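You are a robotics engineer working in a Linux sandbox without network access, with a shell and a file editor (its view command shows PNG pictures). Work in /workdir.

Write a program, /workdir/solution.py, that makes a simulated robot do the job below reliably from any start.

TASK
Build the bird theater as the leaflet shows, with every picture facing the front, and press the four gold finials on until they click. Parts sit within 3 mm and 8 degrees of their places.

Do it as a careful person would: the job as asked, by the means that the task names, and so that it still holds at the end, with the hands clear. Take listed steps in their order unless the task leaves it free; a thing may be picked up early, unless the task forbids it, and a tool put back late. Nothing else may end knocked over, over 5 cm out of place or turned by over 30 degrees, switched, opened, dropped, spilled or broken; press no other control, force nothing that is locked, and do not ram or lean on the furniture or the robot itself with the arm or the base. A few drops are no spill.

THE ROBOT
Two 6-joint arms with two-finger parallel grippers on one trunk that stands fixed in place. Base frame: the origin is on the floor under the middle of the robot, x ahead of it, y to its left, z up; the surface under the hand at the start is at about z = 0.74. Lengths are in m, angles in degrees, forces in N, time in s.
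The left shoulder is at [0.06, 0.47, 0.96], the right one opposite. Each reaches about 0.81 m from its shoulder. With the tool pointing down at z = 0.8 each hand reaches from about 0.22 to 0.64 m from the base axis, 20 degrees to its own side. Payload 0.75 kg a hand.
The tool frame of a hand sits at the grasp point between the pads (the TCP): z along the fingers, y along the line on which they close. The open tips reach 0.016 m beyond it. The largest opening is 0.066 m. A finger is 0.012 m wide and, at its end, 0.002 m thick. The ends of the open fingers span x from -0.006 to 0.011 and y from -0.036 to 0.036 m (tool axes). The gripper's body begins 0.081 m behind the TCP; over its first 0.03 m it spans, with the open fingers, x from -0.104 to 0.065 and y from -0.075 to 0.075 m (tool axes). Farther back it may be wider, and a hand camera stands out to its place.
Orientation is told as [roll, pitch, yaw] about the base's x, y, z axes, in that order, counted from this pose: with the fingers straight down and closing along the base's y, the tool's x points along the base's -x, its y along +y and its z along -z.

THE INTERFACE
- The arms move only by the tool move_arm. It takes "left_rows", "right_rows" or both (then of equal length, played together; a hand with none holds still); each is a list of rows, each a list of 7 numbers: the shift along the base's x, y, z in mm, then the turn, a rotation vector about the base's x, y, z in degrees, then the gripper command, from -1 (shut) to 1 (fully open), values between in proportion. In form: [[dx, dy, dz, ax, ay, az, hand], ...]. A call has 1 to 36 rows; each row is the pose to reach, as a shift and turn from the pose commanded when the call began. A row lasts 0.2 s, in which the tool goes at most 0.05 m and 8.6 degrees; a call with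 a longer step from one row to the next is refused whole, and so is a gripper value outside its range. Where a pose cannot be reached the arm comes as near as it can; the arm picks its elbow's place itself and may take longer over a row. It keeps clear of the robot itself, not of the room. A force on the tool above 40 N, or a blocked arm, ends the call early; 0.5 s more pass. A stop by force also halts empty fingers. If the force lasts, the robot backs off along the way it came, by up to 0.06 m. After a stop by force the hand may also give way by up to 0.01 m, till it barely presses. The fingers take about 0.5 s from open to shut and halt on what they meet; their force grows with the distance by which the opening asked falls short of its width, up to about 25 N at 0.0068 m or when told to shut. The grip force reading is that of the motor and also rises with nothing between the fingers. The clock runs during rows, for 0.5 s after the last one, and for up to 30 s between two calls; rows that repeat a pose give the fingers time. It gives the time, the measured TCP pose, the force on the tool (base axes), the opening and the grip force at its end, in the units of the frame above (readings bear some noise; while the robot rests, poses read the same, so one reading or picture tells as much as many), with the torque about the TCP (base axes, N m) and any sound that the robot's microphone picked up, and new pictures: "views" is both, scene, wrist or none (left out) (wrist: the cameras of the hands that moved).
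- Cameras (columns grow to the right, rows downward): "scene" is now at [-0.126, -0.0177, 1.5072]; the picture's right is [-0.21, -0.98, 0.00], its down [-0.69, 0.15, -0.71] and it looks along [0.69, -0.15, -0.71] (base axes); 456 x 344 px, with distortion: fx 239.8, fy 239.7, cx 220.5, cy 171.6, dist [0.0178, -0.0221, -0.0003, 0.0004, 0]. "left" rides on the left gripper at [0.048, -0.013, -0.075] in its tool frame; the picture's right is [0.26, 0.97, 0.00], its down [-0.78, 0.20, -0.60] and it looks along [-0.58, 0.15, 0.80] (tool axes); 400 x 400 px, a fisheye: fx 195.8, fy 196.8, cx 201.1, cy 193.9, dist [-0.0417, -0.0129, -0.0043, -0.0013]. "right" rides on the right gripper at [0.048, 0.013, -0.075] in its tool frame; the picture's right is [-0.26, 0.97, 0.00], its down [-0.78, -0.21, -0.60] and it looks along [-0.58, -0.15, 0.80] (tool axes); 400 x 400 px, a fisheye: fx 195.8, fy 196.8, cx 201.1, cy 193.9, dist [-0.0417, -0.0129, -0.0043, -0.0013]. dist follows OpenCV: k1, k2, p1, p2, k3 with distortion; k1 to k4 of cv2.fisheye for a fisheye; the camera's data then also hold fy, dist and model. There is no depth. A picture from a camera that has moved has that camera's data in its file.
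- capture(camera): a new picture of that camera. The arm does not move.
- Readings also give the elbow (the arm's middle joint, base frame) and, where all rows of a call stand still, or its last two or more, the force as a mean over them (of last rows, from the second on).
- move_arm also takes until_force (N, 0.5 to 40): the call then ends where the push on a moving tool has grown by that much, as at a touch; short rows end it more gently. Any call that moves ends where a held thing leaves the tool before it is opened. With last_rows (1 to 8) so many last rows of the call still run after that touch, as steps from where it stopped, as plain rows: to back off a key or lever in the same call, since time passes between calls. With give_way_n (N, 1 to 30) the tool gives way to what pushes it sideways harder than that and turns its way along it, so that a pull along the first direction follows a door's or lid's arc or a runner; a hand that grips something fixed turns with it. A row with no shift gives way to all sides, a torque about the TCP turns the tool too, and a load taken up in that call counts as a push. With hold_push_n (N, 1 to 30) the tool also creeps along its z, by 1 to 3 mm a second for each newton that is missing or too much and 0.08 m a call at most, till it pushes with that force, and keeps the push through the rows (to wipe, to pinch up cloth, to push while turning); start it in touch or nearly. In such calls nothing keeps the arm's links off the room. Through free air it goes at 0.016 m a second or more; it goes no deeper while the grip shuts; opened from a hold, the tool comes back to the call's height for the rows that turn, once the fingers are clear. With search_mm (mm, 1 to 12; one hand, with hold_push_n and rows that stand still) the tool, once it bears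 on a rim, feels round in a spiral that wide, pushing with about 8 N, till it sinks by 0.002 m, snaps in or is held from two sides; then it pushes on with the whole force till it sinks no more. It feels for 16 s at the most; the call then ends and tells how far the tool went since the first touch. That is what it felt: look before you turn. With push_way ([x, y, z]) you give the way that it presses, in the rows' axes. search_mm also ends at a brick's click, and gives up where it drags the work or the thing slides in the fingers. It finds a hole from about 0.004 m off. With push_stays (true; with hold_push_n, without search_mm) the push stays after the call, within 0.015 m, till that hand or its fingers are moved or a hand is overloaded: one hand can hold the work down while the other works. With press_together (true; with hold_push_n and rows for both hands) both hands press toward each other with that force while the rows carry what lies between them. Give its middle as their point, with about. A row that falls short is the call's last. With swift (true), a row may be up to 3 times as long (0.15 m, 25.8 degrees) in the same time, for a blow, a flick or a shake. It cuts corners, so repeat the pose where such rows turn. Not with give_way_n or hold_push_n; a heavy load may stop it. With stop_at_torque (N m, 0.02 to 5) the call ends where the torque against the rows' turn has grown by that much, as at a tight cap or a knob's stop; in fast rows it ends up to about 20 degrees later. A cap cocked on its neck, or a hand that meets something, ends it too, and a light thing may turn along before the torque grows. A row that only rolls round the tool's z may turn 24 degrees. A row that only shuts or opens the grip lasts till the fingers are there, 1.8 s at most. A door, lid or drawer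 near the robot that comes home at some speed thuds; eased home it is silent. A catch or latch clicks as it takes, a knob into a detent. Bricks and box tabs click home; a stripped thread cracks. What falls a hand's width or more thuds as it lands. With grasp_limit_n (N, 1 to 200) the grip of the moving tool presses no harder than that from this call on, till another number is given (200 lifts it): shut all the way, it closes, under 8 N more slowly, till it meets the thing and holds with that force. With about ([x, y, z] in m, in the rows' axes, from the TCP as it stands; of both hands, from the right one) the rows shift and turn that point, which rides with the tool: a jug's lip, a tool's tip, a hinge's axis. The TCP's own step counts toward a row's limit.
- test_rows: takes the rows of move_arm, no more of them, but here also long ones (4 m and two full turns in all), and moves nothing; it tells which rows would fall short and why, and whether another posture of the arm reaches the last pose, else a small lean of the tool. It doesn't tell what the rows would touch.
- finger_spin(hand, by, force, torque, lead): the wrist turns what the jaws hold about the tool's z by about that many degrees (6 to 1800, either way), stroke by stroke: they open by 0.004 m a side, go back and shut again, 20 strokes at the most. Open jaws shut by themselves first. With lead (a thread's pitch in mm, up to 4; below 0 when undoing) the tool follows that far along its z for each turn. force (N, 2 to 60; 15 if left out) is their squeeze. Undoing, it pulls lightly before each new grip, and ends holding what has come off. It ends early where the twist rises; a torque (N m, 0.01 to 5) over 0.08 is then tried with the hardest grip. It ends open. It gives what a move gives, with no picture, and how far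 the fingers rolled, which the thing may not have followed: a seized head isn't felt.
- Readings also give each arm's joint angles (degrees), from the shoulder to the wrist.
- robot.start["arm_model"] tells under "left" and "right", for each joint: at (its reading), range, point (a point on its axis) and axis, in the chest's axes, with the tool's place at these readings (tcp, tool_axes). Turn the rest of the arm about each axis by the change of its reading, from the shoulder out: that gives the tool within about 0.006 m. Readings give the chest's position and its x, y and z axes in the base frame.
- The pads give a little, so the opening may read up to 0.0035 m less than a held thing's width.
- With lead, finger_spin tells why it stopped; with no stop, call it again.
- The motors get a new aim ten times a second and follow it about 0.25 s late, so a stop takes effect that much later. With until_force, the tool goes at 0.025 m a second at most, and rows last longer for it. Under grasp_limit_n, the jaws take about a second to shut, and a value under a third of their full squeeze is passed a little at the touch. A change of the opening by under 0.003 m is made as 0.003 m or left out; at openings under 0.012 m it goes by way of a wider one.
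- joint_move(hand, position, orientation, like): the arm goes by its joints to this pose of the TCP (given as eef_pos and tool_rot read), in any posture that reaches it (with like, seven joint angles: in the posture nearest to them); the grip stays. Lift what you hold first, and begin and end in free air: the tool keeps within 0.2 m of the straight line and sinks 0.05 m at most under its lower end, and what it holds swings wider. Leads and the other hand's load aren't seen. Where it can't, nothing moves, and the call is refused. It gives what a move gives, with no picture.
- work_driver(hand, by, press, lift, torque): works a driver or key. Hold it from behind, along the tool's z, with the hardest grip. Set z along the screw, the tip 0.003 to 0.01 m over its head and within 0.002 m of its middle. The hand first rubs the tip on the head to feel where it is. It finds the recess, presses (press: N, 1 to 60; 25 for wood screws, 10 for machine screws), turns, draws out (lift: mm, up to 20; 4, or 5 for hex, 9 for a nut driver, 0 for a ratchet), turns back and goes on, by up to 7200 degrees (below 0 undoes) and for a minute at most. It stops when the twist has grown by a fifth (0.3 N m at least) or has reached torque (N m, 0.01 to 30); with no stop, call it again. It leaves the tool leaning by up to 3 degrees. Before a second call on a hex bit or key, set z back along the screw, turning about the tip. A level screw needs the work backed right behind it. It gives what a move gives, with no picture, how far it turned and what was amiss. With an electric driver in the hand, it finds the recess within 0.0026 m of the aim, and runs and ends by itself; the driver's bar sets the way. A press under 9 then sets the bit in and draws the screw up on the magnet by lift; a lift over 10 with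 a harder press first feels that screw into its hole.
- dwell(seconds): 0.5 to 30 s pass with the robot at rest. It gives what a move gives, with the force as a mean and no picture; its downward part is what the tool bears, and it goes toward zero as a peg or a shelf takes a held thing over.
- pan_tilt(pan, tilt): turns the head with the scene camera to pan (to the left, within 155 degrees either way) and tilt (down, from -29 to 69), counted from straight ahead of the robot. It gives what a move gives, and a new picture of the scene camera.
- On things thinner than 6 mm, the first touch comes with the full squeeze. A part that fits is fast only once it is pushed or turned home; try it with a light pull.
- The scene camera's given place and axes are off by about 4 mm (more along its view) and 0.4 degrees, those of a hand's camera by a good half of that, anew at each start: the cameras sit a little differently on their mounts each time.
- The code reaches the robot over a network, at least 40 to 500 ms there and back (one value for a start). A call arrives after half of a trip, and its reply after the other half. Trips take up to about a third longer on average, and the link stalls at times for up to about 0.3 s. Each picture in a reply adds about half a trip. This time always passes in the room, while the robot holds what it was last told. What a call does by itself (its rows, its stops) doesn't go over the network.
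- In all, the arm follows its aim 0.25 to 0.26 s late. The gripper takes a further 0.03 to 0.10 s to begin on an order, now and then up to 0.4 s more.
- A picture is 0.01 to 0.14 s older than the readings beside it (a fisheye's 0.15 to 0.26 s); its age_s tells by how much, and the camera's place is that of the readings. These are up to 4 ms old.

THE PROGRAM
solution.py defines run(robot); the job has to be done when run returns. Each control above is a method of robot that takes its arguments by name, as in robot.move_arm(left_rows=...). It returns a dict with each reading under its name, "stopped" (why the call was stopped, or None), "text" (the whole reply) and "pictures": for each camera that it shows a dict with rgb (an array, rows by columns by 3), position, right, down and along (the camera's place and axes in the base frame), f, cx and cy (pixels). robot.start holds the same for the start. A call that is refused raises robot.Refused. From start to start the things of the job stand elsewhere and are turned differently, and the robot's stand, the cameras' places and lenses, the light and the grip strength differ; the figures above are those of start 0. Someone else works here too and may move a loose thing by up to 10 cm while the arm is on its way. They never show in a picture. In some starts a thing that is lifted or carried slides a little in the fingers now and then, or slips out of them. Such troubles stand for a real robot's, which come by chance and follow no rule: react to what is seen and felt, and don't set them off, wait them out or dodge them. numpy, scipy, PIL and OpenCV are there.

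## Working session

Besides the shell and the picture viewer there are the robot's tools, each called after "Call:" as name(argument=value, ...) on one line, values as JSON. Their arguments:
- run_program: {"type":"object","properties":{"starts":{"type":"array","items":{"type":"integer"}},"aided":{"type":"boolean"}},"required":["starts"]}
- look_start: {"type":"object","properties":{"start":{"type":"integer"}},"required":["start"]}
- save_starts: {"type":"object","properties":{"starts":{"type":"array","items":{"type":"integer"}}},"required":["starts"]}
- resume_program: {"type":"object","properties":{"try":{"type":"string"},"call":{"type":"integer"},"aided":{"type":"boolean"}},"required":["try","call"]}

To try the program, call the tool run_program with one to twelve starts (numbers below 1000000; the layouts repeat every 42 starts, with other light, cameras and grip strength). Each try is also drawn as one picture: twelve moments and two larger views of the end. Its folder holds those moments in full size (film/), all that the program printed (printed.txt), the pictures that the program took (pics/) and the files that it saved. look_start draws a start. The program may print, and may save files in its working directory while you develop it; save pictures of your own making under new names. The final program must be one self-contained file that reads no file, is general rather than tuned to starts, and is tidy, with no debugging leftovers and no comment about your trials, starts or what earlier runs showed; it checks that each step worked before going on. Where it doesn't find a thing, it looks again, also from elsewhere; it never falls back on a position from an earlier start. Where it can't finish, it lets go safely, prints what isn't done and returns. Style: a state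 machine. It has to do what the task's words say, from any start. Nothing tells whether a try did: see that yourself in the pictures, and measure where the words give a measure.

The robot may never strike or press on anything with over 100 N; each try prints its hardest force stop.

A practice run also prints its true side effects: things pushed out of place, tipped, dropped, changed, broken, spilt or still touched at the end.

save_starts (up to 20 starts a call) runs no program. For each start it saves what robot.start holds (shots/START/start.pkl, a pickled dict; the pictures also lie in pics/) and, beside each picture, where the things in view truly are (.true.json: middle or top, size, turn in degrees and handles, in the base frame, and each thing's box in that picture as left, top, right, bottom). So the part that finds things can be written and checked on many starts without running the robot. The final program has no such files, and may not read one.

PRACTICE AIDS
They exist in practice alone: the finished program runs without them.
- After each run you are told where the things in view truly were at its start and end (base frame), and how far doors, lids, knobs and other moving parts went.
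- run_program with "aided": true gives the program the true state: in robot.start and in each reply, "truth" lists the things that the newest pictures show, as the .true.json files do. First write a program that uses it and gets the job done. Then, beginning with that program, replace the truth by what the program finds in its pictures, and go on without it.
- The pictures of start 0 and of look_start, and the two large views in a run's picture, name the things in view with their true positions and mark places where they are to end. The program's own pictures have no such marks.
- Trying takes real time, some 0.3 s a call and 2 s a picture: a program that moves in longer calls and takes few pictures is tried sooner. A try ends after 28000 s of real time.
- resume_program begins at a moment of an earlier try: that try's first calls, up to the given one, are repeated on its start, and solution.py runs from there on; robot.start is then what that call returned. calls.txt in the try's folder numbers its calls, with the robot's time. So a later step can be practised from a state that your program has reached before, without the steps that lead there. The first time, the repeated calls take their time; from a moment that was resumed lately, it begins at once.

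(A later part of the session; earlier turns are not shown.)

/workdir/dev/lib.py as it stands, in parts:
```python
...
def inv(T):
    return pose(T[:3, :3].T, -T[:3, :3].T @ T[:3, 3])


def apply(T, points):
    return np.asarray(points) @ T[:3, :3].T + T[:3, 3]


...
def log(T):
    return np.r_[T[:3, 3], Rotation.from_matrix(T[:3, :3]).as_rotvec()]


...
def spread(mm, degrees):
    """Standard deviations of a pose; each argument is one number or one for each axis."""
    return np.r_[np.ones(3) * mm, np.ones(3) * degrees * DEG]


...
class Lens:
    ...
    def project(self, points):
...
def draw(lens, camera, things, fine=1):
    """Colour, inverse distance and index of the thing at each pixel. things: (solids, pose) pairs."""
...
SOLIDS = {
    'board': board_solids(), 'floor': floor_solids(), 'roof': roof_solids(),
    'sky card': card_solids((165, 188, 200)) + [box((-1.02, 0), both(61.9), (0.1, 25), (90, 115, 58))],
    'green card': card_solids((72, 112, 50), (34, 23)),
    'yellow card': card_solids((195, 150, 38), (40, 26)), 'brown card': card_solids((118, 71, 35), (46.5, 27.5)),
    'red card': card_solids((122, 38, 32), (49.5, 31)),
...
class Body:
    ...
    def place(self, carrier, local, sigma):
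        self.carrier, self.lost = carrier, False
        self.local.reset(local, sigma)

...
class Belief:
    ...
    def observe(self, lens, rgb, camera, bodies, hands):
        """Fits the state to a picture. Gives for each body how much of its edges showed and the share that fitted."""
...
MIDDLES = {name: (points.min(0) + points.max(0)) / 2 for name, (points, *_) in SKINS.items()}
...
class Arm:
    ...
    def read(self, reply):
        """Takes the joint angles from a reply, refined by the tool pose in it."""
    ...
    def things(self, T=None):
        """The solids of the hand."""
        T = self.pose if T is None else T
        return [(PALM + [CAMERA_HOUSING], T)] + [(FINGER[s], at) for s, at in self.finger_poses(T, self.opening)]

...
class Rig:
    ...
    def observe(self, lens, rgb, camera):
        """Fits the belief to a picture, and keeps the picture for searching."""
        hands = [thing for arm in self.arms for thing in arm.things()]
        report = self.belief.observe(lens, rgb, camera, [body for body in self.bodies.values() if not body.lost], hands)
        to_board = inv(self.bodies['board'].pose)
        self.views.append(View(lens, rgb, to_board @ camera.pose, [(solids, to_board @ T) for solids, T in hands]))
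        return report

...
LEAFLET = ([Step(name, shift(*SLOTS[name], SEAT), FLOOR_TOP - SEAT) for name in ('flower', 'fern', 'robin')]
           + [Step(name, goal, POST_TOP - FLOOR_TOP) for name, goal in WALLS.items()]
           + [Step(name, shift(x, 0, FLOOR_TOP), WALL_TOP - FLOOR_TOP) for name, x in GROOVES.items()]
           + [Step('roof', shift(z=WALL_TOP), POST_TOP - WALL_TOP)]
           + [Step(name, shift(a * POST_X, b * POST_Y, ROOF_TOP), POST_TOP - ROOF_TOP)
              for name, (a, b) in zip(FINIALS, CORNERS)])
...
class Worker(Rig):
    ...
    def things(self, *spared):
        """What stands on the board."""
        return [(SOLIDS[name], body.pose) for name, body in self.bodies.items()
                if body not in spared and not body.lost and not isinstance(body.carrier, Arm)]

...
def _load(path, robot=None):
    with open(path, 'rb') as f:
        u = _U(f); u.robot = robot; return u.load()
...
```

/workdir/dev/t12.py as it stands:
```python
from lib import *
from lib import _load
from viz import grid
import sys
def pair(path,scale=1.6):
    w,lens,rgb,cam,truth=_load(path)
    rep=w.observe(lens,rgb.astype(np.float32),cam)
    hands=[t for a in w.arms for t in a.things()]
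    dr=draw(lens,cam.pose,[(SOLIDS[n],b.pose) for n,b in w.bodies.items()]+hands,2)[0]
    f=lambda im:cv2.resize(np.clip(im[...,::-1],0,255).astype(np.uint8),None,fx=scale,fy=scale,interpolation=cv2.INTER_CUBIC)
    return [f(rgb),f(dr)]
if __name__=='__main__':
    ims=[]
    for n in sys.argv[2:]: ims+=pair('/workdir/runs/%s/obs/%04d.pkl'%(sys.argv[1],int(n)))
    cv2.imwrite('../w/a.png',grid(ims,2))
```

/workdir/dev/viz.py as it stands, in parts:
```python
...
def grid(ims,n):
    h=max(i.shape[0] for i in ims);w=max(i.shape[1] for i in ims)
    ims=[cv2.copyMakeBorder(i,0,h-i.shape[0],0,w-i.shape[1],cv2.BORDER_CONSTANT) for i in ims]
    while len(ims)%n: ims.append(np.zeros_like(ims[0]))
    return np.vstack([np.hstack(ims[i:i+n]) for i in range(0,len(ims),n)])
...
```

```bash
cd /workdir/dev; cat > t30.py <<'E'
import pickle,sys,re,numpy as np
np.set_printoptions(precision=1,suppress=True,linewidth=220)
for run in sys.argv[1:]:
    L={n:(k,kw,r) for n,k,kw,r in pickle.load(open('/workdir/runs/%s/log.pkl'%run,'rb'))}
    txt=open('/workdir/runs/%s/out.txt'%run).read().split('\n'); g=None
    print(run)
    for l in txt:
        m=re.match(r'\[(\d+) .*STATE choose took \S+ (.*?) (\(.*\))',l)
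        if m: g=m.group(3)
        m=re.match(r'\[(\d+) .*STATE fetch took \S+ (.* card)',l)
        if m:
            n=int(m.group(1)); s='left' if 'left' in g else 'right'
            a,b=L[n-1][2],L[n][2]
            fl=lambda r:[ (round(t['centre'][0]*1000),round(t['centre'][1]*1000),round(t['centre'][2]*1000),t['tilt']) for t in r.get('truth') or [] if t['name']=='theater floor']
            print('  ',n,m.group(2)[:6],g,'d',(np.array(b[s+'_eef_pos'])-a[s+'_eef_pos'])*1000,'F',a[s+'_ft_force'],b[s+'_ft_force'],fl(b))
E
python t30.py 024_start122 024_start85 024_start118 024_start103 024_start91 024_start99 024_start119 024_start89 024_start117 024_start94 024_start106 024_start115
```

```text
024_start122
   170 sky ca ('left', 0, 7, 91, 107, 107, -34) d [-0.5 -0.2 29.9] F [3.3, -0.9, -0.3] [0.2, -1.0, 0.1] [(425, 41, 807, 0)]
   197 green  ('left', 0, 4, 92, 113, 113, -25) d [-1.2  0.1 29.8] F [-1.3, -0.2, 0.7] [0.3, 0.0, -1.1] [(425, 41, 807, 0)]
   222 yellow ('left', 0, 4, 92, 113, 113, -25) d [-0.6 -0.2 29.4] F [1.6, -1.3, 1.2] [1.1, -1.6, 0.5] [(425, 41, 807, 0)]
   251 brown  ('left', 0, 1, 92, 119, 119, -16) d [-1.7  0.6 29.6] F [1.6, -0.8, -0.3] [-0.9, 0.0, -2.2] [(425, 41, 807, 0)]
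   278 red ca ('left', 0, 1, 92, 119, 119, -16) d [-3.7  3.4 18.6] F [1.9, -2.0, 1.6] [3.5, -3.8, -13.4] [(421, 45, 816, 4)]
024_start85
   205 sky ca ('left', 0, 4, 92, 113, 113, -25) d [-0.3  0.5 29. ] F [2.1, -0.2, 0.0] [-3.5, -0.3, -1.6] [(410, 45, 806, 1)]
   230 green  ('left', 0, 4, 92, 113, 113, -25) d [-0.5 -0.4 28.2] F [1.4, 1.0, 0.1] [2.5, 0.1, -0.8] [(410, 45, 806, 1)]
   256 yellow ('left', 0, 1, 92, 119, 119, -16) d [-0.4  0.3 30.2] F [-1.0, -0.3, -0.3] [-3.7, 1.5, -2.5] [(410, 45, 806, 1)]
   283 brown  ('left', 0, 1, 92, 119, 119, -16) d [ 0.2 -0.4 29.1] F [0.2, -0.8, -0.7] [0.1, -0.1, -2.2] [(409, 44, 806, 1)]
   309 red ca ('left', 0, 1, 92, 119, 119, -16) d [-4.4  3.  19.9] F [0.3, 0.2, 0.3] [1.4, -3.2, -14.0] [(405, 49, 816, 4)]
024_start118
   177 sky ca ('left', 0, 4, 92, 113, 113, -25) d [ 1.4  0.6 31.8] F [0.2, 0.2, 0.2] [-3.4, 2.5, -1.8] [(410, 42, 806, 1)]
   204 green  ('left', 0, 4, 92, 113, 113, -25) d [ 0.5  0.5 29.6] F [-2.5, 0.0, -0.2] [1.7, 0.9, -1.5] [(410, 42, 806, 1)]
   230 yellow ('left', 0, 1, 92, 119, 119, -16) d [-0.1  0.5 28.4] F [0.4, -0.1, 0.0] [0.7, -0.7, -1.3] [(410, 42, 806, 1)]
   256 brown  ('left', 0, 1, 92, 119, 119, -16) d [-1.9  0.5 29.6] F [1.8, -1.2, 0.2] [0.3, -1.0, -0.2] [(410, 42, 806, 1)]
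   283 red ca ('left', 0, 1, 92, 119, 119, -16) d [-2.4  2.4 19.7] F [0.9, -1.2, 0.1] [3.0, -4.2, -12.7] [(407, 45, 816, 4)]
024_start103
   197 sky ca ('left', 0, 4, 92, 113, 113, -25) d [ 0.9 -1.  29.2] F [-2.9, 0.1, 0.9] [4.8, -1.2, -1.1] [(411, 39, 806, 1)]
   223 green  ('left', 0, 4, 92, 113, 113, -25) d [-1.2  0.5 29.5] F [1.7, 0.1, -0.4] [1.2, 0.3, -0.9] [(411, 39, 806, 1)]
   249 yellow ('left', 0, 1, 92, 119, 119, -16) d [-0.8  0.4 30.6] F [-0.6, 0.5, -0.6] [-1.3, 0.5, -1.4] [(411, 39, 806, 1)]
   274 brown  ('left', 0, 1, 92, 119, 119, -16) d [ 0.4 -0.2 30.1] F [1.0, 0.9, 0.0] [1.3, -0.9, -1.2] [(411, 39, 806, 1)]
   303 red ca ('left', 0, 1, 92, 119, 119, -16) d [-3.8  2.  20.1] F [-1.2, -1.2, 0.7] [2.6, -3.5, -12.8] [(407, 43, 816, 4)]
024_start91
   179 sky ca ('left', 0, 4, 92, 113, 113, -25) d [-1.1  0.2 29.5] F [-2.0, 1.5, 0.2] [-3.5, 2.1, -1.8] [(426, 42, 807, 0)]
   204 green  ('left', 0, 4, 92, 113, 113, -25) d [-0.9 -0.1 28.8] F [0.8, 0.0, 0.6] [1.4, 0.7, -1.2] [(426, 42, 807, 0)]
   232 yellow ('left', 0, 1, 92, 119, 119, -16) d [ 0.2  0.  29.2] F [-1.2, 0.1, 0.4] [1.1, 0.3, -0.1] [(426, 42, 807, 0)]
   259 brown  ('left', 0, 1, 92, 119, 119, -16) d [-0.7  0.  30.1] F [-0.6, 0.0, 0.4] [-0.9, -0.3, -0.6] [(426, 42, 807, 0)]
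   285 red ca ('left', 0, 1, 92, 119, 119, -16) d [-1.1  0.5 29.2] F [1.3, -1.4, 0.5] [-0.6, -1.4, -0.1] [(423, 43, 807, 0)]
024_start99
   174 sky ca ('left', 0, 4, 92, 113, 113, -25) d [-0.2 -0.4 32.4] F [-3.1, 2.0, -1.3] [4.0, -1.4, -0.1] [(400, 41, 807, 0)]
   200 green  ('left', 0, 4, 92, 113, 113, -25) d [-0.4 -0.3 29.7] F [-1.9, 0.0, -0.6] [2.7, -0.5, -0.4] [(400, 41, 807, 0)]
   228 yellow ('left', 0, 1, 92, 119, 119, -16) d [ 0.4 -0.6 31.1] F [3.6, -2.1, 0.4] [1.3, -0.6, 0.1] [(399, 41, 807, 0)]
   256 brown  ('left', 0, 1, 92, 119, 119, -16) d [ 0.4 -1.4 31.8] F [-0.6, -0.2, -0.5] [0.1, 0.7, -0.3] [(399, 41, 807, 0)]
   283 red ca ('left', 0, 1, 92, 119, 119, -16) d [-0.3 -1.1 29.8] F [-0.2, -0.3, 0.1] [-0.2, -0.6, -1.2] [(399, 41, 807, 0)]
024_start119
   146 sky ca ('left', 0, 4, 92, 113, 113, -25) d [-1.1  0.2 29.6] F [0.0, -1.0, -0.7] [-4.7, 2.2, -1.8] [(396, 20, 807, 0)]
   174 green  ('left', 0, 4, 92, 113, 113, -25) d [-2.1  0.1 30. ] F [4.2, -0.5, 1.7] [-1.6, -0.7, -1.1] [(396, 20, 807, 0)]
   203 green  ('left', 0, 4, 92, 113, 113, -25) d [-0.5 -0.2 29.4] F [1.0, -1.5, -0.9] [-1.5, 0.5, -1.7] [(395, 20, 807, 0)]
   228 green  ('left', 0, 4, 92, 113, 113, -25) d [ 0.4  0.2 30. ] F [-0.2, -0.5, -0.8] [2.3, -2.2, -1.0] [(395, 20, 807, 0)]
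   258 green  ('left', 0, 4, 92, 113, 113, -25) d [ 0.2 -0.2 29.3] F [-2.0, 0.3, -0.1] [0.7, -0.4, -0.6] [(395, 20, 807, 0)]
   284 green  ('left', 0, 4, 92, 113, 113, -25) d [ 0.7 -0.1 30. ] F [-0.8, -0.1, 1.0] [3.5, -3.9, 0.0] [(395, 20, 807, 0)]
   310 yellow ('left', 0, 1, 92, 119, 119, -16) d [-0.6  0.2 28.7] F [-0.7, 0.3, 0.8] [-0.2, -0.4, -0.7] [(395, 20, 807, 0)]
   338 brown  ('left', 0, 1, 92, 119, 119, -16) d [-1.  -0.2 29.9] F [-0.3, -1.0, -0.2] [0.6, -0.6, 0.3] [(395, 20, 807, 0)]
   363 red ca ('left', 0, 1, 92, 119, 119, -16) d [-0.2 -0.4 29.3] F [0.5, -1.3, 2.6] [2.1, -2.1, -1.0] [(395, 20, 807, 0)]
024_start89
   173 sky ca ('left', 0, 4, 92, 113, 113, -25) d [ 0.8 -0.6 30. ] F [-4.8, 0.9, 0.7] [-1.7, 0.5, -2.5] [(398, 40, 807, 0)]
   203 green  ('left', 0, 1, 92, 119, 119, -16) d [ 0.4  0.4 30. ] F [2.1, -0.4, 0.5] [3.7, -0.5, -1.0] [(398, 40, 807, 0)]
   228 yellow ('left', 0, 1, 92, 119, 119, -16) d [ 0.1  0.4 29.5] F [-0.9, -1.5, 0.0] [0.7, -0.7, 0.2] [(398, 39, 807, 0)]
   255 brown  ('left', 0, 1, 92, 119, 119, -16) d [-0.2  0.8 29.7] F [0.5, -0.9, -0.4] [1.1, 1.6, -1.2] [(398, 39, 807, 0)]
   281 red ca ('left', 0, 1, 92, 119, 119, -16) d [-0.2  0.6 30. ] F [2.2, -0.9, -0.1] [-0.1, 0.6, -1.2] [(397, 40, 807, 0)]
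024_start117
   182 sky ca ('left', 0, 7, 91, 107, 107, -34) d [-0.4 -0.3 28.2] F [-0.7, -0.2, 0.5] [4.5, -2.3, -0.7] [(458, 44, 806, 1)]
   212 green  ('left', 0, 7, 91, 107, 107, -34) d [-1.   0.5 28.3] F [0.4, -0.4, 0.1] [0.7, -0.3, -0.4] [(458, 44, 806, 1)]
   238 yellow ('left', 0, 4, 92, 113, 113, -25) d [-0.7 -0.4 29. ] F [-2.5, 2.3, 0.7] [-2.5, 1.2, -1.0] [(458, 44, 806, 1)]
   265 brown  ('left', 0, 4, 92, 113, 113, -25) d [-0.7  0.5 30.1] F [-0.3, -0.8, 0.1] [1.6, -0.8, -1.1] [(458, 44, 806, 1)]
   293 red ca ('left', 0, 1, 92, 119, 119, -16) d [-0.5  1.  29. ] F [0.7, -0.8, 0.3] [0.8, -0.5, -0.3] [(456, 44, 806, 1)]
024_start94
   160 sky ca ('left', 0, 7, 91, 107, 107, -34) d [-0.1 -0.5 29.4] F [0.5, -0.5, 0.5] [-2.0, 0.0, -1.1] [(424, 41, 807, 0)]
   185 green  ('left', 0, 4, 92, 113, 113, -25) d [ 0.7 -0.1 29.2] F [-1.0, -1.0, -0.6] [1.1, -0.3, -1.2] [(424, 41, 807, 0)]
   210 yellow ('left', 0, 4, 92, 113, 113, -25) d [-0.2 -0.7 29.7] F [-1.6, -0.6, 0.0] [1.1, -1.5, -2.1] [(424, 41, 807, 0)]
   236 brown  ('left', 0, 1, 92, 119, 119, -16) d [ 1.1 -1.7 30.5] F [0.0, 0.2, -0.3] [1.1, -1.1, 0.2] [(424, 41, 807, 0)]
   263 red ca ('left', 0, 1, 92, 119, 119, -16) d [-0.3 -0.1 29.6] F [0.5, -0.5, 0.5] [2.0, -1.8, -1.4] [(424, 41, 807, 0)]
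024_start106
   165 sky ca ('left', 0, 4, 92, 113, 113, -25) d [-1.4  0.7 27.9] F [0.8, 0.5, 0.3] [-3.3, 1.2, -2.6] [(392, 47, 807, 0)]
   200 green  ('left', 0, 1, 92, 119, 119, -16) d [-1.3  0.4 29.2] F [3.7, -1.6, -0.2] [0.5, -0.6, -0.7] [(392, 47, 807, 0)]
   238 green  ('left', 0, 1, 92, 119, 119, -16) d [-0.1  0.3 30.1] F [3.1, -2.8, 0.8] [-0.9, 1.0, -1.7] [(392, 47, 807, 0)]
   270 green  ('left', 0, 4, 92, 113, 113, -25) d [ 0.4 -0.2 28.9] F [2.7, -1.5, -0.4] [5.7, -4.7, 0.1] [(392, 47, 807, 0)]
   296 green  ('left', 0, 4, 92, 113, 113, -25) d [ 0.7  0.6 29.1] F [4.1, -3.6, 1.4] [4.4, -4.3, 0.5] [(392, 47, 807, 0)]
   325 green  ('left', 0, 4, 92, 113, 113, -25) d [ 0.2  0.3 29.8] F [0.9, -0.7, 0.5] [-2.4, 1.2, -1.9] [(392, 47, 807, 0)]
   355 green  ('left', 0, 4, 92, 113, 113, -25) d [ 0.2 -0.1 29.7] F [1.9, -2.3, -0.5] [4.1, -3.5, 0.5] [(391, 47, 807, 0)]
   383 green  ('left', 0, 4, 92, 113, 113, -25) d [ 1.1 -0.2 28.7] F [1.6, -1.7, -0.1] [1.2, -1.6, -0.2] [(391, 47, 807, 0)]
   408 green  ('left', 0, 4, 92, 113, 113, -25) d [ 1.  -0.2 29. ] F [1.1, -1.3, -0.1] [1.7, -1.0, -1.1] [(391, 47, 807, 0)]
   439 green  ('left', 0, 4, 92, 113, 113, -25) d [ 0.1  0.8 29.8] F [1.5, -1.6, 0.4] [1.0, -0.4, -0.6] [(392, 47, 807, 0)]
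024_start115
   158 sky ca ('left', 0, 4, 92, 113, 113, -25) d [ 2.1 -1.7 30. ] F [-4.8, 1.6, 0.3] [-0.6, -0.5, -1.3] [(409, 46, 806, 1)]
   186 green  ('left', 0, 4, 92, 113, 113, -25) d [ 0.3  0.2 30.3] F [0.2, 0.9, -0.2] [2.2, -1.1, -1.3] [(409, 46, 806, 1)]
   216 yellow ('left', 0, 1, 92, 119, 119, -16) d [ 0.8  0.3 31.2] F [0.1, 1.1, -0.9] [2.9, -0.9, -0.5] [(409, 46, 806, 1)]
   243 brown  ('left', 0, 1, 92, 119, 119, -16) d [ 2.3  0.4 31.3] F [-1.3, 0.4, -0.2] [0.7, -1.1, -1.1] [(409, 45, 806, 1)]
   271 red ca ('left', 0, 1, 92, 119, 119, -16) d [ 1.7  1.2 32.1] F [0.9, -1.2, -0.5] [-2.9, 0.6, -0.4] [(409, 46, 806, 1)]
```

```bash
cd /workdir/dev; cat > t31.py <<'E'
import pickle,sys,re,numpy as np
np.set_printoptions(precision=1,suppress=True,linewidth=220)
run,a,b,side=sys.argv[1],int(sys.argv[2]),int(sys.argv[3]),sys.argv[4]
for n,k,kw,r in pickle.load(open('/workdir/runs/%s/log.pkl'%run,'rb')):
    if a<=n<=b and side+'_eef_pos' in r:
        print(n,k,np.array(r[side+'_eef_pos'])*1000,r[side+'_tool_rot'],r[side+'_ft_force'],r[side+'_moment'],r[side+'_opening'],r[side+'_finger_force'],[(t['name'][:9],*np.round(np.array(t['centre'])*1000,1).tolist(),t['yaw'],t['tilt']) for t in r.get('truth') or [] if any(s in t['name'] for s in sys.argv[5:])])
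E
python t31.py 024_start122 274 279 left "red c" floor; python t31.py 024_start85 305 310 left "red c" floor; python t31.py 024_start91 281 286 left "red c" floor; python t31.py 024_start122 247 252 left "brown" floor; ls ../runs/024_start122/film ../runs/024_start122/snap | head -60 | tr '\n' ' '
```

```text
274 move_arm [304.6 210.6 861. ] [2.1, -15.6, -90.4] [0.6, -0.1, -0.3] [0.0, 0.0, -0.01] 0.0238 0.1 [('red curta', 306.0, 206.0, 796.0, -90.0, 4), ('theater f', 425.0, 41.0, 807.0, -90.0, 0)]
276 move_arm [305.2 210.1 846. ] [2.5, -15.5, -90.4] [1.4, -0.9, 0.4] [0.05, 0.03, -0.02] 0.0238 0.1 [('red curta', 306.0, 206.0, 796.0, -90.0, 4), ('theater f', 425.0, 41.0, 807.0, -90.0, 0)]
277 move_arm [304.8 209.8 846. ] [2.5, -15.6, -90.3] [1.9, -2.0, 1.6] [0.12, 0.18, -0.01] 0.0008 32.9 [('red curta', 307.0, 206.0, 797.0, -90.0, 3), ('theater f', 425.0, 41.0, 807.0, -90.0, 0)]
278 move_arm [301.1 213.2 864.6] [1.1, -14.5, -89.2] [3.5, -3.8, -13.4] [-0.04, 0.23, 0.13] 0.0011 32.9 [('red curta', 301.0, 209.0, 815.0, -89.0, 1), ('theater f', 421.0, 45.0, 816.0, -89.0, 4)]
279 move_arm [383.9  45.2 968.6] [-1.3, -15.8, -90.3] [-1.1, 0.6, -1.1] [-0.01, -0.12, -0.01] 0.0008 33.2 [('red curta', 383.0, 53.0, 916.0, -89.0, 17), ('theater f', 418.0, 77.0, 807.0, -92.0, 0)]
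305 move_arm [287.3 211.4 856. ] [5.2, -14.1, -93.3] [3.1, -2.0, 0.0] [0.05, 0.12, -0.02] 0.024 0.1 [('red curta', 291.0, 209.0, 794.0, -90.0, 4), ('theater f', 409.0, 44.0, 806.0, -90.0, 1)]
307 move_arm [287.4 210.2 841.8] [5.2, -14.2, -93.6] [-1.3, 0.5, -1.5] [-0.06, -0.12, -0.04] 0.024 0.0 [('red curta', 291.0, 209.0, 794.0, -90.0, 4), ('theater f', 409.0, 44.0, 806.0, -90.0, 1)]
308 move_arm [287.5 210.2 842. ] [5.1, -14.2, -93.6] [0.3, 0.2, 0.3] [-0.08, -0.09, 0.03] 0.0008 27.2 [('red curta', 291.0, 209.0, 794.0, -90.0, 4), ('theater f', 409.0, 44.0, 806.0, -90.0, 1)]
309 move_arm [283.1 213.2 861.9] [3.6, -13.2, -92.6] [1.4, -3.2, -14.0] [-0.39, 0.07, 0.17] 0.0012 27.3 [('red curta', 284.0, 212.0, 814.0, -89.0, 0), ('theater f', 405.0, 49.0, 816.0, -89.0, 4)]
310 move_arm [367.2  46.2 963.4] [1.5, -14.4, -92.7] [-1.5, 1.2, -1.1] [-0.14, -0.16, 0.04] 0.0008 27.2 [('red curta', 368.0, 50.0, 913.0, -90.0, 9), ('theater f', 397.0, 76.0, 806.0, -91.0, 1)]
281 move_arm [304.3 208.1 861.3] [4.5, -15.6, -89.8] [1.2, -1.6, 0.3] [0.06, 0.13, -0.02] 0.0238 0.1 [('red curta', 308.0, 208.0, 796.0, -90.0, 4), ('theater f', 426.0, 42.0, 807.0, -90.0, 0)]
283 move_arm [304.2 208.  845.9] [4.6, -15.2, -89.8] [-0.2, 0.0, -1.1] [-0.04, -0.07, 0.02] 0.0238 0.0 [('red curta', 308.0, 208.0, 796.0, -90.0, 4), ('theater f', 426.0, 42.0, 807.0, -90.0, 0)]
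284 move_arm [304.1 207.9 845.9] [4.5, -15.3, -89.7] [1.3, -1.4, 0.5] [0.11, 0.16, 0.01] 0.0007 28.0 [('red curta', 308.0, 208.0, 797.0, -90.0, 4), ('theater f', 426.0, 42.0, 807.0, -90.0, 0)]
285 move_arm [303.  208.4 875.1] [4.3, -15.2, -89.8] [-0.6, -1.4, -0.1] [0.03, 0.06, -0.05] 0.0007 27.6 [('red curta', 307.0, 208.0, 826.0, -90.0, 4), ('theater f', 423.0, 43.0, 807.0, -90.0, 0)]
286 move_arm [383.9  41.5 967. ] [0.7, -15.3, -88.5] [2.1, -2.5, -0.3] [-0.03, -0.02, -0.02] 0.0007 28.4 [('red curta', 385.0, 42.0, 917.0, -90.0, 1), ('theater f', 423.0, 43.0, 807.0, -90.0, 0)]
247 move_arm [333.7 342.7 861. ] [-0.7, -16.1, -89.6] [1.5, 0.0, -1.3] [0.05, -0.12, 0.03] 0.0238 0.0 [('brown lea', 334.0, 341.0, 796.0, -90.0, 0), ('theater f', 425.0, 41.0, 807.0, -90.0, 0)]
249 move_arm [334.1 343.  846.1] [-0.7, -16.1, -89.6] [1.5, -1.6, -1.9] [0.02, -0.13, -0.02] 0.0238 0.1 [('brown lea', 334.0, 341.0, 796.0, -90.0, 0), ('theater f', 425.0, 41.0, 807.0, -90.0, 0)]
250 move_arm [334.1 343.  846.2] [-0.6, -16.1, -89.7] [1.6, -0.8, -0.3] [0.02, -0.09, 0.02] 0.0008 33.3 [('brown lea', 333.0, 341.0, 797.0, -90.0, 0), ('theater f', 425.0, 41.0, 807.0, -90.0, 0)]
251 move_arm [332.4 343.6 875.8] [-0.8, -16.1, -89.7] [-0.9, 0.0, -2.2] [0.02, -0.17, 0.0] 0.0008 32.7 [('brown lea', 332.0, 342.0, 826.0, -90.0, 0), ('theater f', 425.0, 41.0, 807.0, -90.0, 0)]
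252 move_arm [404.2  45.7 969.3] [-1.3, -15.9, -90.4] [0.1, 0.7, -0.5] [-0.03, -0.1, 0.03] 0.0008 32.3 [('brown lea', 403.0, 41.0, 920.0, -90.0, 0), ('theater f', 425.0, 41.0, 807.0, -90.0, 0)]
../runs/024_start122/film: 00_0s.png 01_62s.png 02_112s.png 03_190s.png 04_271s.png 05_381s.png 06_527s.png 07_729s.png 08_959s.png 09_1190s.png 10_1397s.png 11_1590s.png  ../runs/024_start122/snap: choose_browncard_244.pkl choose_fern_50.pkl choose_flower_14.pkl choose_flower_28.pkl choose_greencard_190.pkl choose_redcard_271.pkl choose_robin_72.pkl choose_skycard_163.pkl choose_wall1_119.pkl choose_wall1_133.pkl choose_wall1_93.pkl choose_yellowcard_215.pkl engage_browncard_254.pkl engage_fern_60.pkl engage_flower_38.pkl engage_greencard_200.pkl engage_redcard_283.pkl engage_redcard_318.pkl engage_redcard_349.pkl engage_redcard_378.pkl engage_redcard_406.pkl engage_redcard_438.pkl engage_redcard_470.pkl engage_redcard_500.pkl engage_redcard_533.pkl engage_robin_82.pkl engage_skycard_173.pkl engage_wall1_143.pkl engage_wall2_103.pkl engage_yellowcard_225.pkl recover_redcard_314.pkl recover_redcard_345.pkl recover_redcard_374.pkl recover_redcard_402.pkl recover_redcard_434.pkl recover_redcard_466.pkl recover_redcard_496.pkl recover_redcard_529.pkl 
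```

```bash
cd /workdir/dev; export OMP_NUM_THREADS=1; python t12.py 024_start122 273 275
```

```text
(no output)
```

View /workdir/w/a.png

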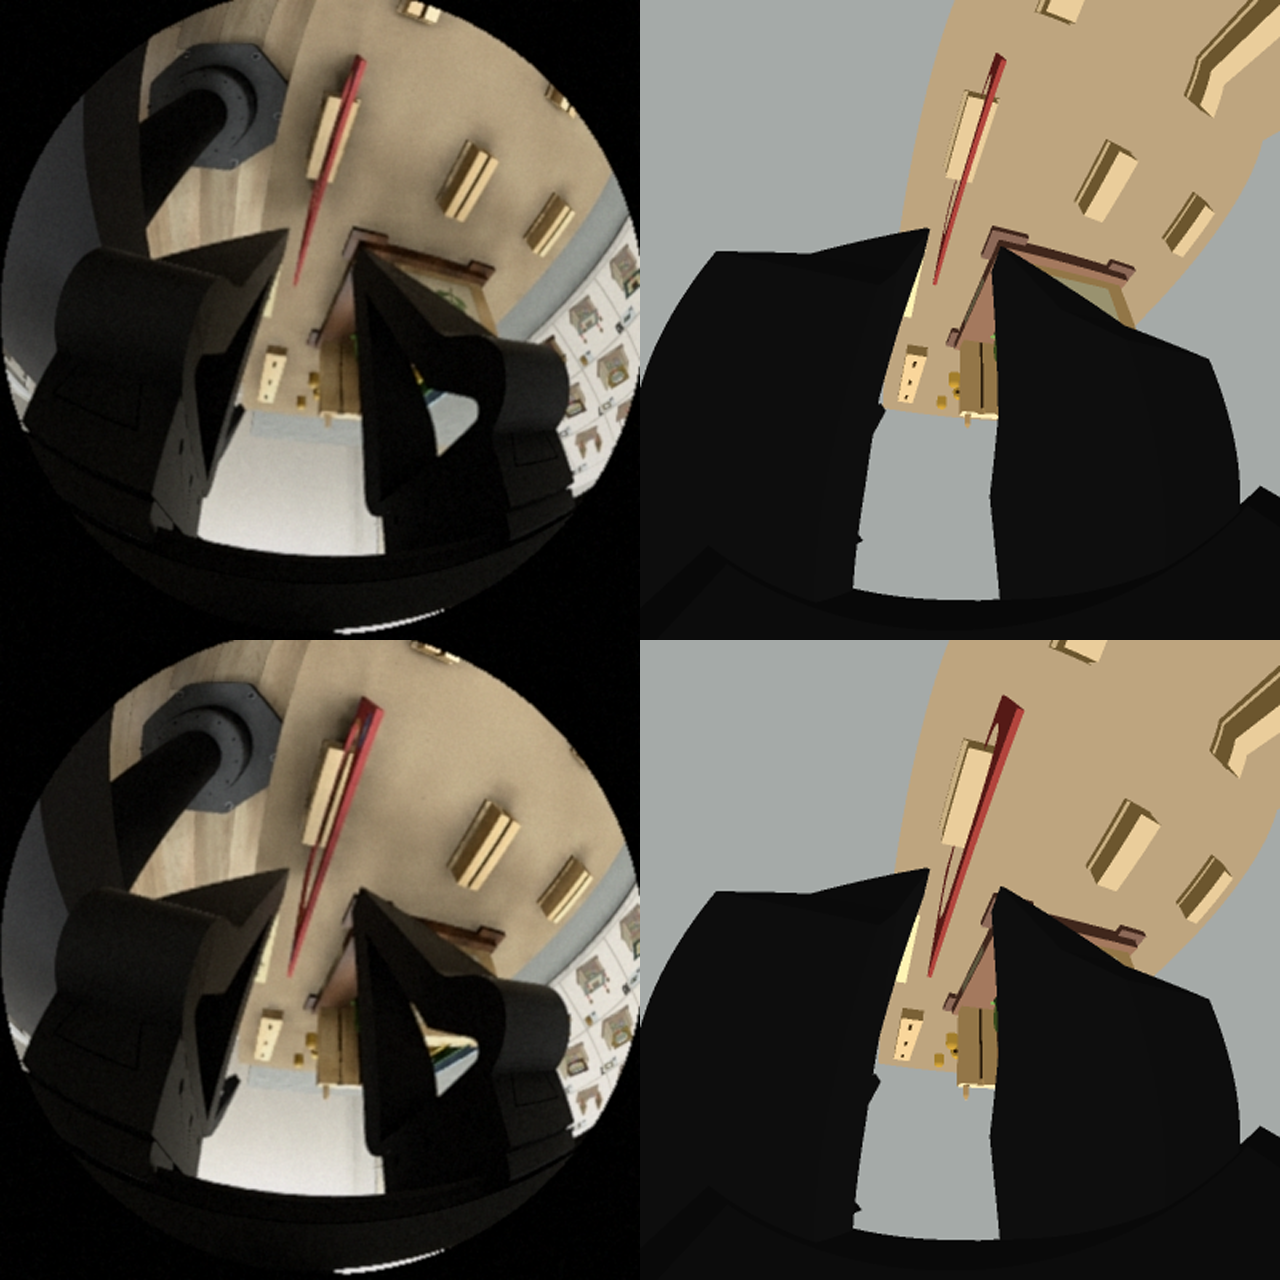

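```bash
cd /workdir/runs; grep -h "PLACED" 024_*/out.txt | awk '{ $1="";$2=""; print}' | sort | awk '{k=$2; print}' | grep -v finial | python3 -c "
import sys,re,collections,numpy as np
np.set_printoptions(precision=1,suppress=True,linewidth=200)
D=collections.defaultdict(list)
for l in sys.stdin:
    m=re.match(r'\s*PLACED (.*?) \[(.*)\] \S+ (.*)',l); D[m.group(1)].append([float(x) for x in (m.group(2)+' '+m.group(3)).split()])
for k,v in D.items():
    v=np.array(v); print(k,len(v),'mean',v.mean(0),'sd',v.std(0),'max',np.abs(v).max(0))
"; grep "PLACED\|TROUBLE\|FIT" 024_start106/out.txt | grep -B1 "PLACED green\|PLACED sky" | cut -c1-150 | head -24;  grep "PLACED robin\|TROUBLE.*robin\|CONFIRM robin" 024_start85/out.txt 024_start103/out.txt| cut -c1-150
```

```text
brown card 11 mean [-0.5  0.   0.4 -0.   0.3 -0.7 -0.9  0.5  0.3] sd [0.4 0.2 0.3 0.3 0.4 0.2 0.4 0.5 0.3] max [1.2 0.3 1.1 0.6 0.6 1.  1.4 1.4 0.8]
fern 12 mean [-0.2 -0.1 -0.3  0.1  0.4 -0.3 -0.1 -0.1 -0.8] sd [0.4 0.4 0.2 0.2 0.3 0.2 0.3 0.5 0.2] max [0.8 0.7 0.5 0.6 0.7 0.6 0.6 0.9 1.2]
flower 12 mean [ 0.1  0.1 -0.7  0.1  0.4  0.1  0.3 -0.1 -0.9] sd [1.  0.3 0.5 0.1 1.6 0.1 1.2 0.3 0.5] max [2.6 0.6 1.7 0.3 4.3 0.3 2.6 0.8 1.6]
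green card 24 mean [-0.3  0.   2.1 -0.4  0.2 -0.4 -0.5  0.2  2.2] sd [0.5 0.2 1.3 0.4 0.3 0.2 0.6 0.8 1.3] max [1.4 0.4 3.6 1.  0.8 0.6 1.4 2.1 3.6]
red card 7 mean [ 0.1  0.1  0.4 -0.4  0.8 -0.4 -0.9  1.   0.3] sd [0.1 0.1 0.3 0.2 0.2 0.1 0.1 0.9 0.4] max [0.2 0.2 0.9 0.8 1.2 0.6 1.  2.3 0.9]
robin 16 mean [-0.5 -0.2 -1.2  0.2 -0.  -0.2  0.9 -1.  -1.5] sd [0.4 0.5 1.  0.4 0.5 0.4 1.2 0.6 1. ] max [1.1 0.9 2.9 0.8 0.9 0.9 2.5 1.8 3.2]
roof 7 mean [ 0.3  0.1  0.   0.   0.4  0.1 -0.2  0.5 -0.5] sd [0.4 0.3 0.1 0.1 0.1 0.  0.3 0.4 0.1] max [0.8 0.5 0.2 0.1 0.5 0.2 0.5 1.2 0.7]
sky card 12 mean [ 0.4 -0.1 -0.2 -0.2  0.6 -0.1 -0.1  0.3 -0.4] sd [0.2 0.1 0.4 0.1 0.2 0.1 0.4 0.8 0.5] max [0.7 0.3 0.8 0.5 1.  0.5 0.6 1.7 1.1]
wall 1 12 mean [ 0.   0.8  0.6  0.5 -0.5  0.1 -0.  -0.4  0.2] sd [0.4 0.6 0.3 0.7 0.3 0.1 0.7 0.6 0.3] max [0.7 1.6 1.  1.6 0.9 0.4 1.5 1.6 0.6]
wall 2 12 mean [ 0.1  0.4  0.4 -0.1  0.1 -0.2  0.1  0.  -0.1] sd [0.3 0.3 0.2 0.3 0.3 0.1 0.5 0.5 0.2] max [0.6 1.1 0.6 0.9 0.7 0.5 1.1 1.1 0.5]
yellow card 11 mean [ 0.4 -0.5  0.3 -0.   0.2 -0.2 -0.1 -0.   0.3] sd [0.3 0.5 0.3 0.1 0.3 0.1 0.4 0.7 0.3] max [0.9 1.4 0.9 0.3 0.8 0.4 0.8 1.5 0.9]
[193 500s]   FITS 0.90 0.90 0.81 0.78 0.71 0.67
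[193 500s]   PLACED sky card [ 0.1 -0.1  0.5 -0.4  0.1 -0.1] err 0.1 -1.1 0.4
--
[230 599s]   FITS 0.49 0.48 0.45 0.33 0.29 0.26
[230 599s]   PLACED green card [-0.1  0.3  3.2 -0.7  0.1 -0.1] err -1.1 0.3 3.2
--
[263 683s]   FITS 0.46 0.46 0.45 0.27 0.24 0.22
[263 683s]   PLACED green card [ 0.   0.1  3.1 -0.7  0.3 -0.6] err -1.0 0.1 3.0
--
[289 740s]   FITS 0.49 0.48 0.47 0.33 0.26 0.04
[289 740s]   PLACED green card [-0.3  0.1  3.4 -0.6  0.2 -0.3] err -1.3 0.0 3.4
--
[317 801s]   FITS 0.46 0.46 0.44 0.30 0.08 0.03
[317 801s]   PLACED green card [-0.4 -0.   3.4 -0.6  0.5 -0.5] err -0.4 -0.1 3.3
--
[348 874s]   FITS 0.46 0.47 0.46 0.10 0.07 0.03
[348 874s]   PLACED green card [-1.  -0.1  3.6 -0.5 -0.1 -0.2] err -0.9 -1.1 3.6
--
[375 934s]   FITS 0.46 0.46 0.46 0.21 0.06 0.03
[375 934s]   PLACED green card [-0.9 -0.1  3.5 -0.7 -0.3 -0. ] err -0.8 -0.1 3.5
--
[401 992s]   FITS 0.51 0.50 0.49 0.32 0.08 0.04
[401 992s]   PLACED green card [-0.4  0.   3.2 -0.8  0.2 -0.3] err -1.4 0.0 3.1
--
024_start85/out.txt:[80 219s]   CONFIRM robin 0.88 err -0.3 0.0 0.2
024_start85/out.txt:[82 222s]   CONFIRM robin 0.97 err -0.4 -0.4 0.2
024_start85/out.txt:[104 277s]   PLACED robin [-0.4 -0.8 -2.3  0.8 -0.4  0.2] err 2.5 -1.7 -2.6
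024_start85/out.txt:[104 277s] TROUBLE 1 the robin does not sit right
024_start85/out.txt:[106 283s]   CONFIRM robin -0.23 err 2.5 -1.7 -2.6
024_start85/out.txt:[106 283s] TROUBLE 2 the robin is not where it was
024_start85/out.txt:[110 288s]   PLACED robin [-0.6 -0.6 -2.8  0.6 -0.4  0.1] BADERR 2.3 -1.6 -3.1
024_start85/out.txt:[110 288s] TROUBLE 3 the robin does not sit right
024_start85/out.txt:[112 294s]   CONFIRM robin -0.19 BADERR 2.3 -1.6 -3.1
024_start85/out.txt:[112 294s] TROUBLE 4 the robin is not where it was
024_start85/out.txt:[128 328s]   PLACED robin [-1.1  0.8  0.6 -0.4 -0.4 -0.1] err 1.8 -0.2 0.4
024_start103/out.txt:[76 194s]   CONFIRM robin 0.87 err 1.3 -1.3 0.4
024_start103/out.txt:[78 197s]   CONFIRM robin 0.93 err 1.3 -1.7 0.4
024_start103/out.txt:[97 234s]   PLACED robin [-0.4 -0.9 -2.3  0.8 -0.4  0.2] err 2.5 -1.8 -2.6
024_start103/out.txt:[97 234s] TROUBLE 1 the robin does not sit right
024_start103/out.txt:[99 239s]   CONFIRM robin -0.20 err 2.5 -1.8 -2.6
024_start103/out.txt:[99 239s] TROUBLE 2 the robin is not where it was
024_start103/out.txt:[103 243s]   PLACED robin [-0.6 -0.7 -2.9  0.7 -0.4  0.1] BADERR 2.3 -1.6 -3.2
024_start103/out.txt:[103 243s] TROUBLE 3 the robin does not sit right
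024_start103/out.txt:[105 248s]   CONFIRM robin -0.20 BADERR 2.3 -1.6 -3.2
024_start103/out.txt:[105 248s] TROUBLE 4 the robin is not where it was
024_start103/out.txt:[121 277s]   PLACED robin [-1.1  0.7  0.6 -0.2 -0.9  0.1] err 1.7 -0.2 0.3
```

```bash
cd /workdir/runs; grep -v " look \|SNAP\|FITS\|guide" 024_start115/out.txt | awk '/finial/{f=1} /PLACED roof/{g=1} g' | cut -c1-230 | head -90
```

```text
[355 811s]   PLACED roof [-0.6 -0.5  0.2  0.   0.4  0.1] err -0.2 0.5 -0.3
[355 811s] STATE judge took 0.0 finial 1 
[355 811s] STATE choose took 0.0 finial 1 ('right', 0, 3, 24, -127, 127, 0)
[363 836s]   FIND finial 1 gain 1215 presence 0.74 [ -47.88 -172.82   10.88] x [0.91 0.41 0.  ] z [-0. -0.  1.] 2.2s
[363 836s]   FIND finial 2 gain 1348 presence 0.77 [ -47.84 -221.17   10.89] x [0.99 0.16 0.  ] z [-0. -0.  1.] 2.2s
[363 836s]   FIND finial 3 gain 976 presence 0.79 [ -65.67 -124.41    8.29] x [-0.  0. -1.] z [-0.22  0.97  0.  ] 1.9s
[363 836s]   FIND finial 4 gain 1157 presence 0.70 [ -47.49 -269.17   10.89] x [0.93 0.36 0.  ] z [-0. -0.  1.] 2.2s
[363 836s] STATE inspect took 10.4 finial 1 
[363 836s] STATE choose took 2.8 finial 1 ('right', 0, 0, 23, -102, 133, 13)
[365 854s]   CONFIRM finial 1 1.05 err -0.6 0.6 -0.0
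[367 857s]   CONFIRM finial 1 1.02 err -0.6 0.7 -0.1
[370 863s] STATE fetch took 0.7 finial 1 
[373 869s]   HOLD finial 1 [-1.2  0.  -0.6 -0.   2.1  0. ] err -0.9 1.1 1.0
[373 869s] STATE carry took 4.0 finial 1 
[376 875s]   HOLD finial 1 [-1.3  0.  -0.9  0.1  2.2 -0. ] err 0.0 0.7 0.6
[381 889s] STATE engage took 3.9 finial 1 
[385 895s]   REPLY None ['heard: snap']
[386 896s]   PRESS True calls 3 [[6.1, 5.6, 13.9]]
[386 896s] STATE seat took 0.0 finial 1 
[388 900s] STATE release took 0.0 finial 1 
[390 900s] STATE check took 1.5 finial 1 
[390 900s]   PLACED finial 1 [ 0.   0.5  0.2  0.2 -0.8  0.1] err 0.4 -0.6 -0.8
[390 900s] STATE judge took 0.0 finial 2 
[390 900s] STATE choose took 1.6 finial 2 ('right', 3, 1, 23, -23, 178, 0)
[392 909s]   CONFIRM finial 2 0.93 err -1.3 -0.6 -0.0
[394 912s]   CONFIRM finial 2 0.76 err -1.6 -0.5 -0.1
[397 918s] STATE fetch took 0.7 finial 2 
[400 924s]   HOLD finial 2 [-1.   0.   0.7  0.1  1.  -0. ] err -0.1 -0.3 0.1
[400 924s] STATE carry took 4.4 finial 2 
[403 931s]   HOLD finial 2 [-1.1  0.   0.6  0.1  0.9 -0. ] err -0.6 0.3 0.4
[407 944s] STATE engage took 4.7 finial 2 
[412 952s]   PRESS False calls 3 [[1.0, 0.3, 12.5]]
[412 952s] STATE seat took 0.0 finial 2 
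[414 957s] STATE release took 0.0 finial 2 
[416 957s] STATE check took 1.6 finial 2 
[416 957s]   PLACED finial 2 [-0.2  0.2  2.   0.  -0.  -0. ] err 0.2 0.3 -0.4
[416 957s] STATE judge took 0.0 finial 2 
[417 961s]   REPLY None ['left hand out of reach, approached as far as the arm can: row 9 (row 9: the arm would meet the other arm; short by 0.006 m and 1.0 degrees)']
[417 961s] TROUBLE 1 an arm fell short
[417 961s] STATE press took 0.2 finial 2 
[419 964s] STATE recover took 0.0 finial 2 
[419 964s] STATE look_again took 0.0 finial 2 
[421 964s] STATE check took 1.6 finial 2 
[421 964s]   PLACED finial 2 [-0.   0.2  1.9 -0.1 -0.2 -0.1] err 0.4 0.4 -0.4
[421 964s] STATE judge took 0.0 finial 2 
[422 968s]   REPLY stopped in row 8 (left hand): the arm was blocked (hand on the other arm); the commanded pose is now the measured one ['stops so far: 1', 'stopped in row 8 (left hand): the arm was blocked (hand on the other arm
[422 968s] TROUBLE 2 stopped in row 8 (left hand): the arm was blocked (hand on the other arm); the commanded pose is now the measured one
[422 968s] STATE press took 0.1 finial 2 
[423 970s]   REPLY None ['stops so far: 1']
[424 971s]   REPLY None ['stops so far: 1']
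[424 971s] STATE recover took 0.0 finial 2 
[424 971s] STATE look_again took 0.0 finial 2 
[426 971s] STATE check took 1.5 finial 2 
[426 971s]   PLACED finial 2 [-0.2  0.2  1.8 -0.2 -0.2 -0. ] err 0.2 0.4 -0.6
[426 971s] TROUBLE 3 the finial 2 does not sit right
[426 971s] STATE judge took 0.0 finial 2 
[426 971s] STATE choose took 1.8 finial 2 ('right', 2, 3, 23, -90, 156, 0)
[427 980s]   REPLY None ['stops so far: 1']
[428 984s]   REPLY None ['stops so far: 1']
[429 990s]   REPLY None ['stops so far: 1']
[430 990s]   CONFIRM finial 2 0.97 err 0.3 0.4 -0.6
[431 993s]   REPLY None ['stops so far: 1']
[432 993s]   CONFIRM finial 2 0.92 err 0.2 0.3 -0.6
[433 996s]   REPLY None ['stops so far: 1']
[434 997s]   REPLY None ['stops so far: 1']
[435 999s]   REPLY None ['stops so far: 1']
[436 1000s]   REPLY None ['stops so far: 1']
[437 1002s]   REPLY None ['stops so far: 1']
[438 1004s]   REPLY None ['stops so far: 1']
[438 1004s] STATE fetch took 0.9 finial 2 
[439 1010s]   REPLY None ['stops so far: 1']
[440 1013s]   REPLY None ['stops so far: 1']
[442 1013s]   REFIT 0.53 0.52 0.42 0.26 0.22 0.20 0.64 0.61
[444 1013s]   HOLD finial 2 [-14.1   0.4   0.    0.3  27.8   0.3] BADERR -0.7 -1.4 -4.9
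[444 1013s] STATE carry took 7.4 finial 2 
[444 1013s] TROUBLE 4 the right arm cannot reach there
[444 1013s] STATE engage took 0.0 finial 2 
[445 1022s]   REPLY None ['stops so far: 1']
[445 1022s] STATE recover took 0.0 finial 2 
[446 1028s]   REPLY None ['stops so far: 1']
[448 1028s]   HOLD finial 2 [-15.2   0.4  -0.7   0.4  28.    0.3] BADERR -2.2 2.2 -4.1
[448 1028s] STATE carry took 3.7 finial 2 
[449 1034s]   REPLY None ['stops so far: 1']
[451 1034s]   HOLD finial 2 [-15.4   0.6  -1.4   0.5  28.1   0.3] BADERR -1.9 2.6 -5.7
[452 1039s]   REPLY None ['stops so far: 1']
[453 1041s]   REPLY None ['stops so far: 1']
[454 1042s]   REPLY None ['stops so far: 1']
[455 1046s]   REPLY None ['stops so far: 1']
[456 1053s]   REPLY None ['stops so far: 1']
[457 1056s]   REPLY None ['stops so far: 1']
```

```bash
cd /workdir/dev; export OMP_NUM_THREADS=1; ls ../runs/024_start106/obs | sed -n '/022[0-9]\|0230/p' | tr '\n' ' '; cat > t32.py <<'E'
from lib import *
from lib import _load
from viz import grid
import sys
def pair(path,name,size=110,scale=4.5):
    w,lens,rgb,cam,truth=_load(path)
    if name in w.bodies and w.bodies[name].carrier is w.floor:
        w.bodies[name].place(w.floor,[s for s in LEAFLET if s.name==name][0].goal,spread(.05,.05))
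    rep=w.observe(lens,rgb.astype(np.float32),cam)
    hands=[t for a in w.arms for t in a.things()]
    dr=draw(lens,cam.pose,[(SOLIDS[n],b.pose) for n,b in w.bodies.items()]+hands,2)[0]
    c=lens.project(apply(inv(cam.pose)@w.bodies[name].pose,MIDDLES[name])[None])[0].round().astype(int)
    c=np.clip(c,size//2,400-size//2)
    f=lambda im:cv2.resize(np.clip(im[c[1]-size//2:c[1]+size//2,c[0]-size//2:c[0]+size//2,::-1],0,255).astype(np.uint8),None,fx=scale,fy=scale,interpolation=cv2.INTER_CUBIC)
    return [f(rgb),f(dr)]
if __name__=='__main__':
    ims=[]; size=int(sys.argv[3])
    for n in sys.argv[4:]: ims+=pair('/workdir/runs/%s/obs/%04d.pkl'%(sys.argv[1],int(n)),sys.argv[2],size,620/size)
    cv2.imwrite('../w/a.png',grid(ims,2))
E
python t32.py 024_start106 "green card" 220 229 230
```

```text
0229.pkl 0230.pkl 
```

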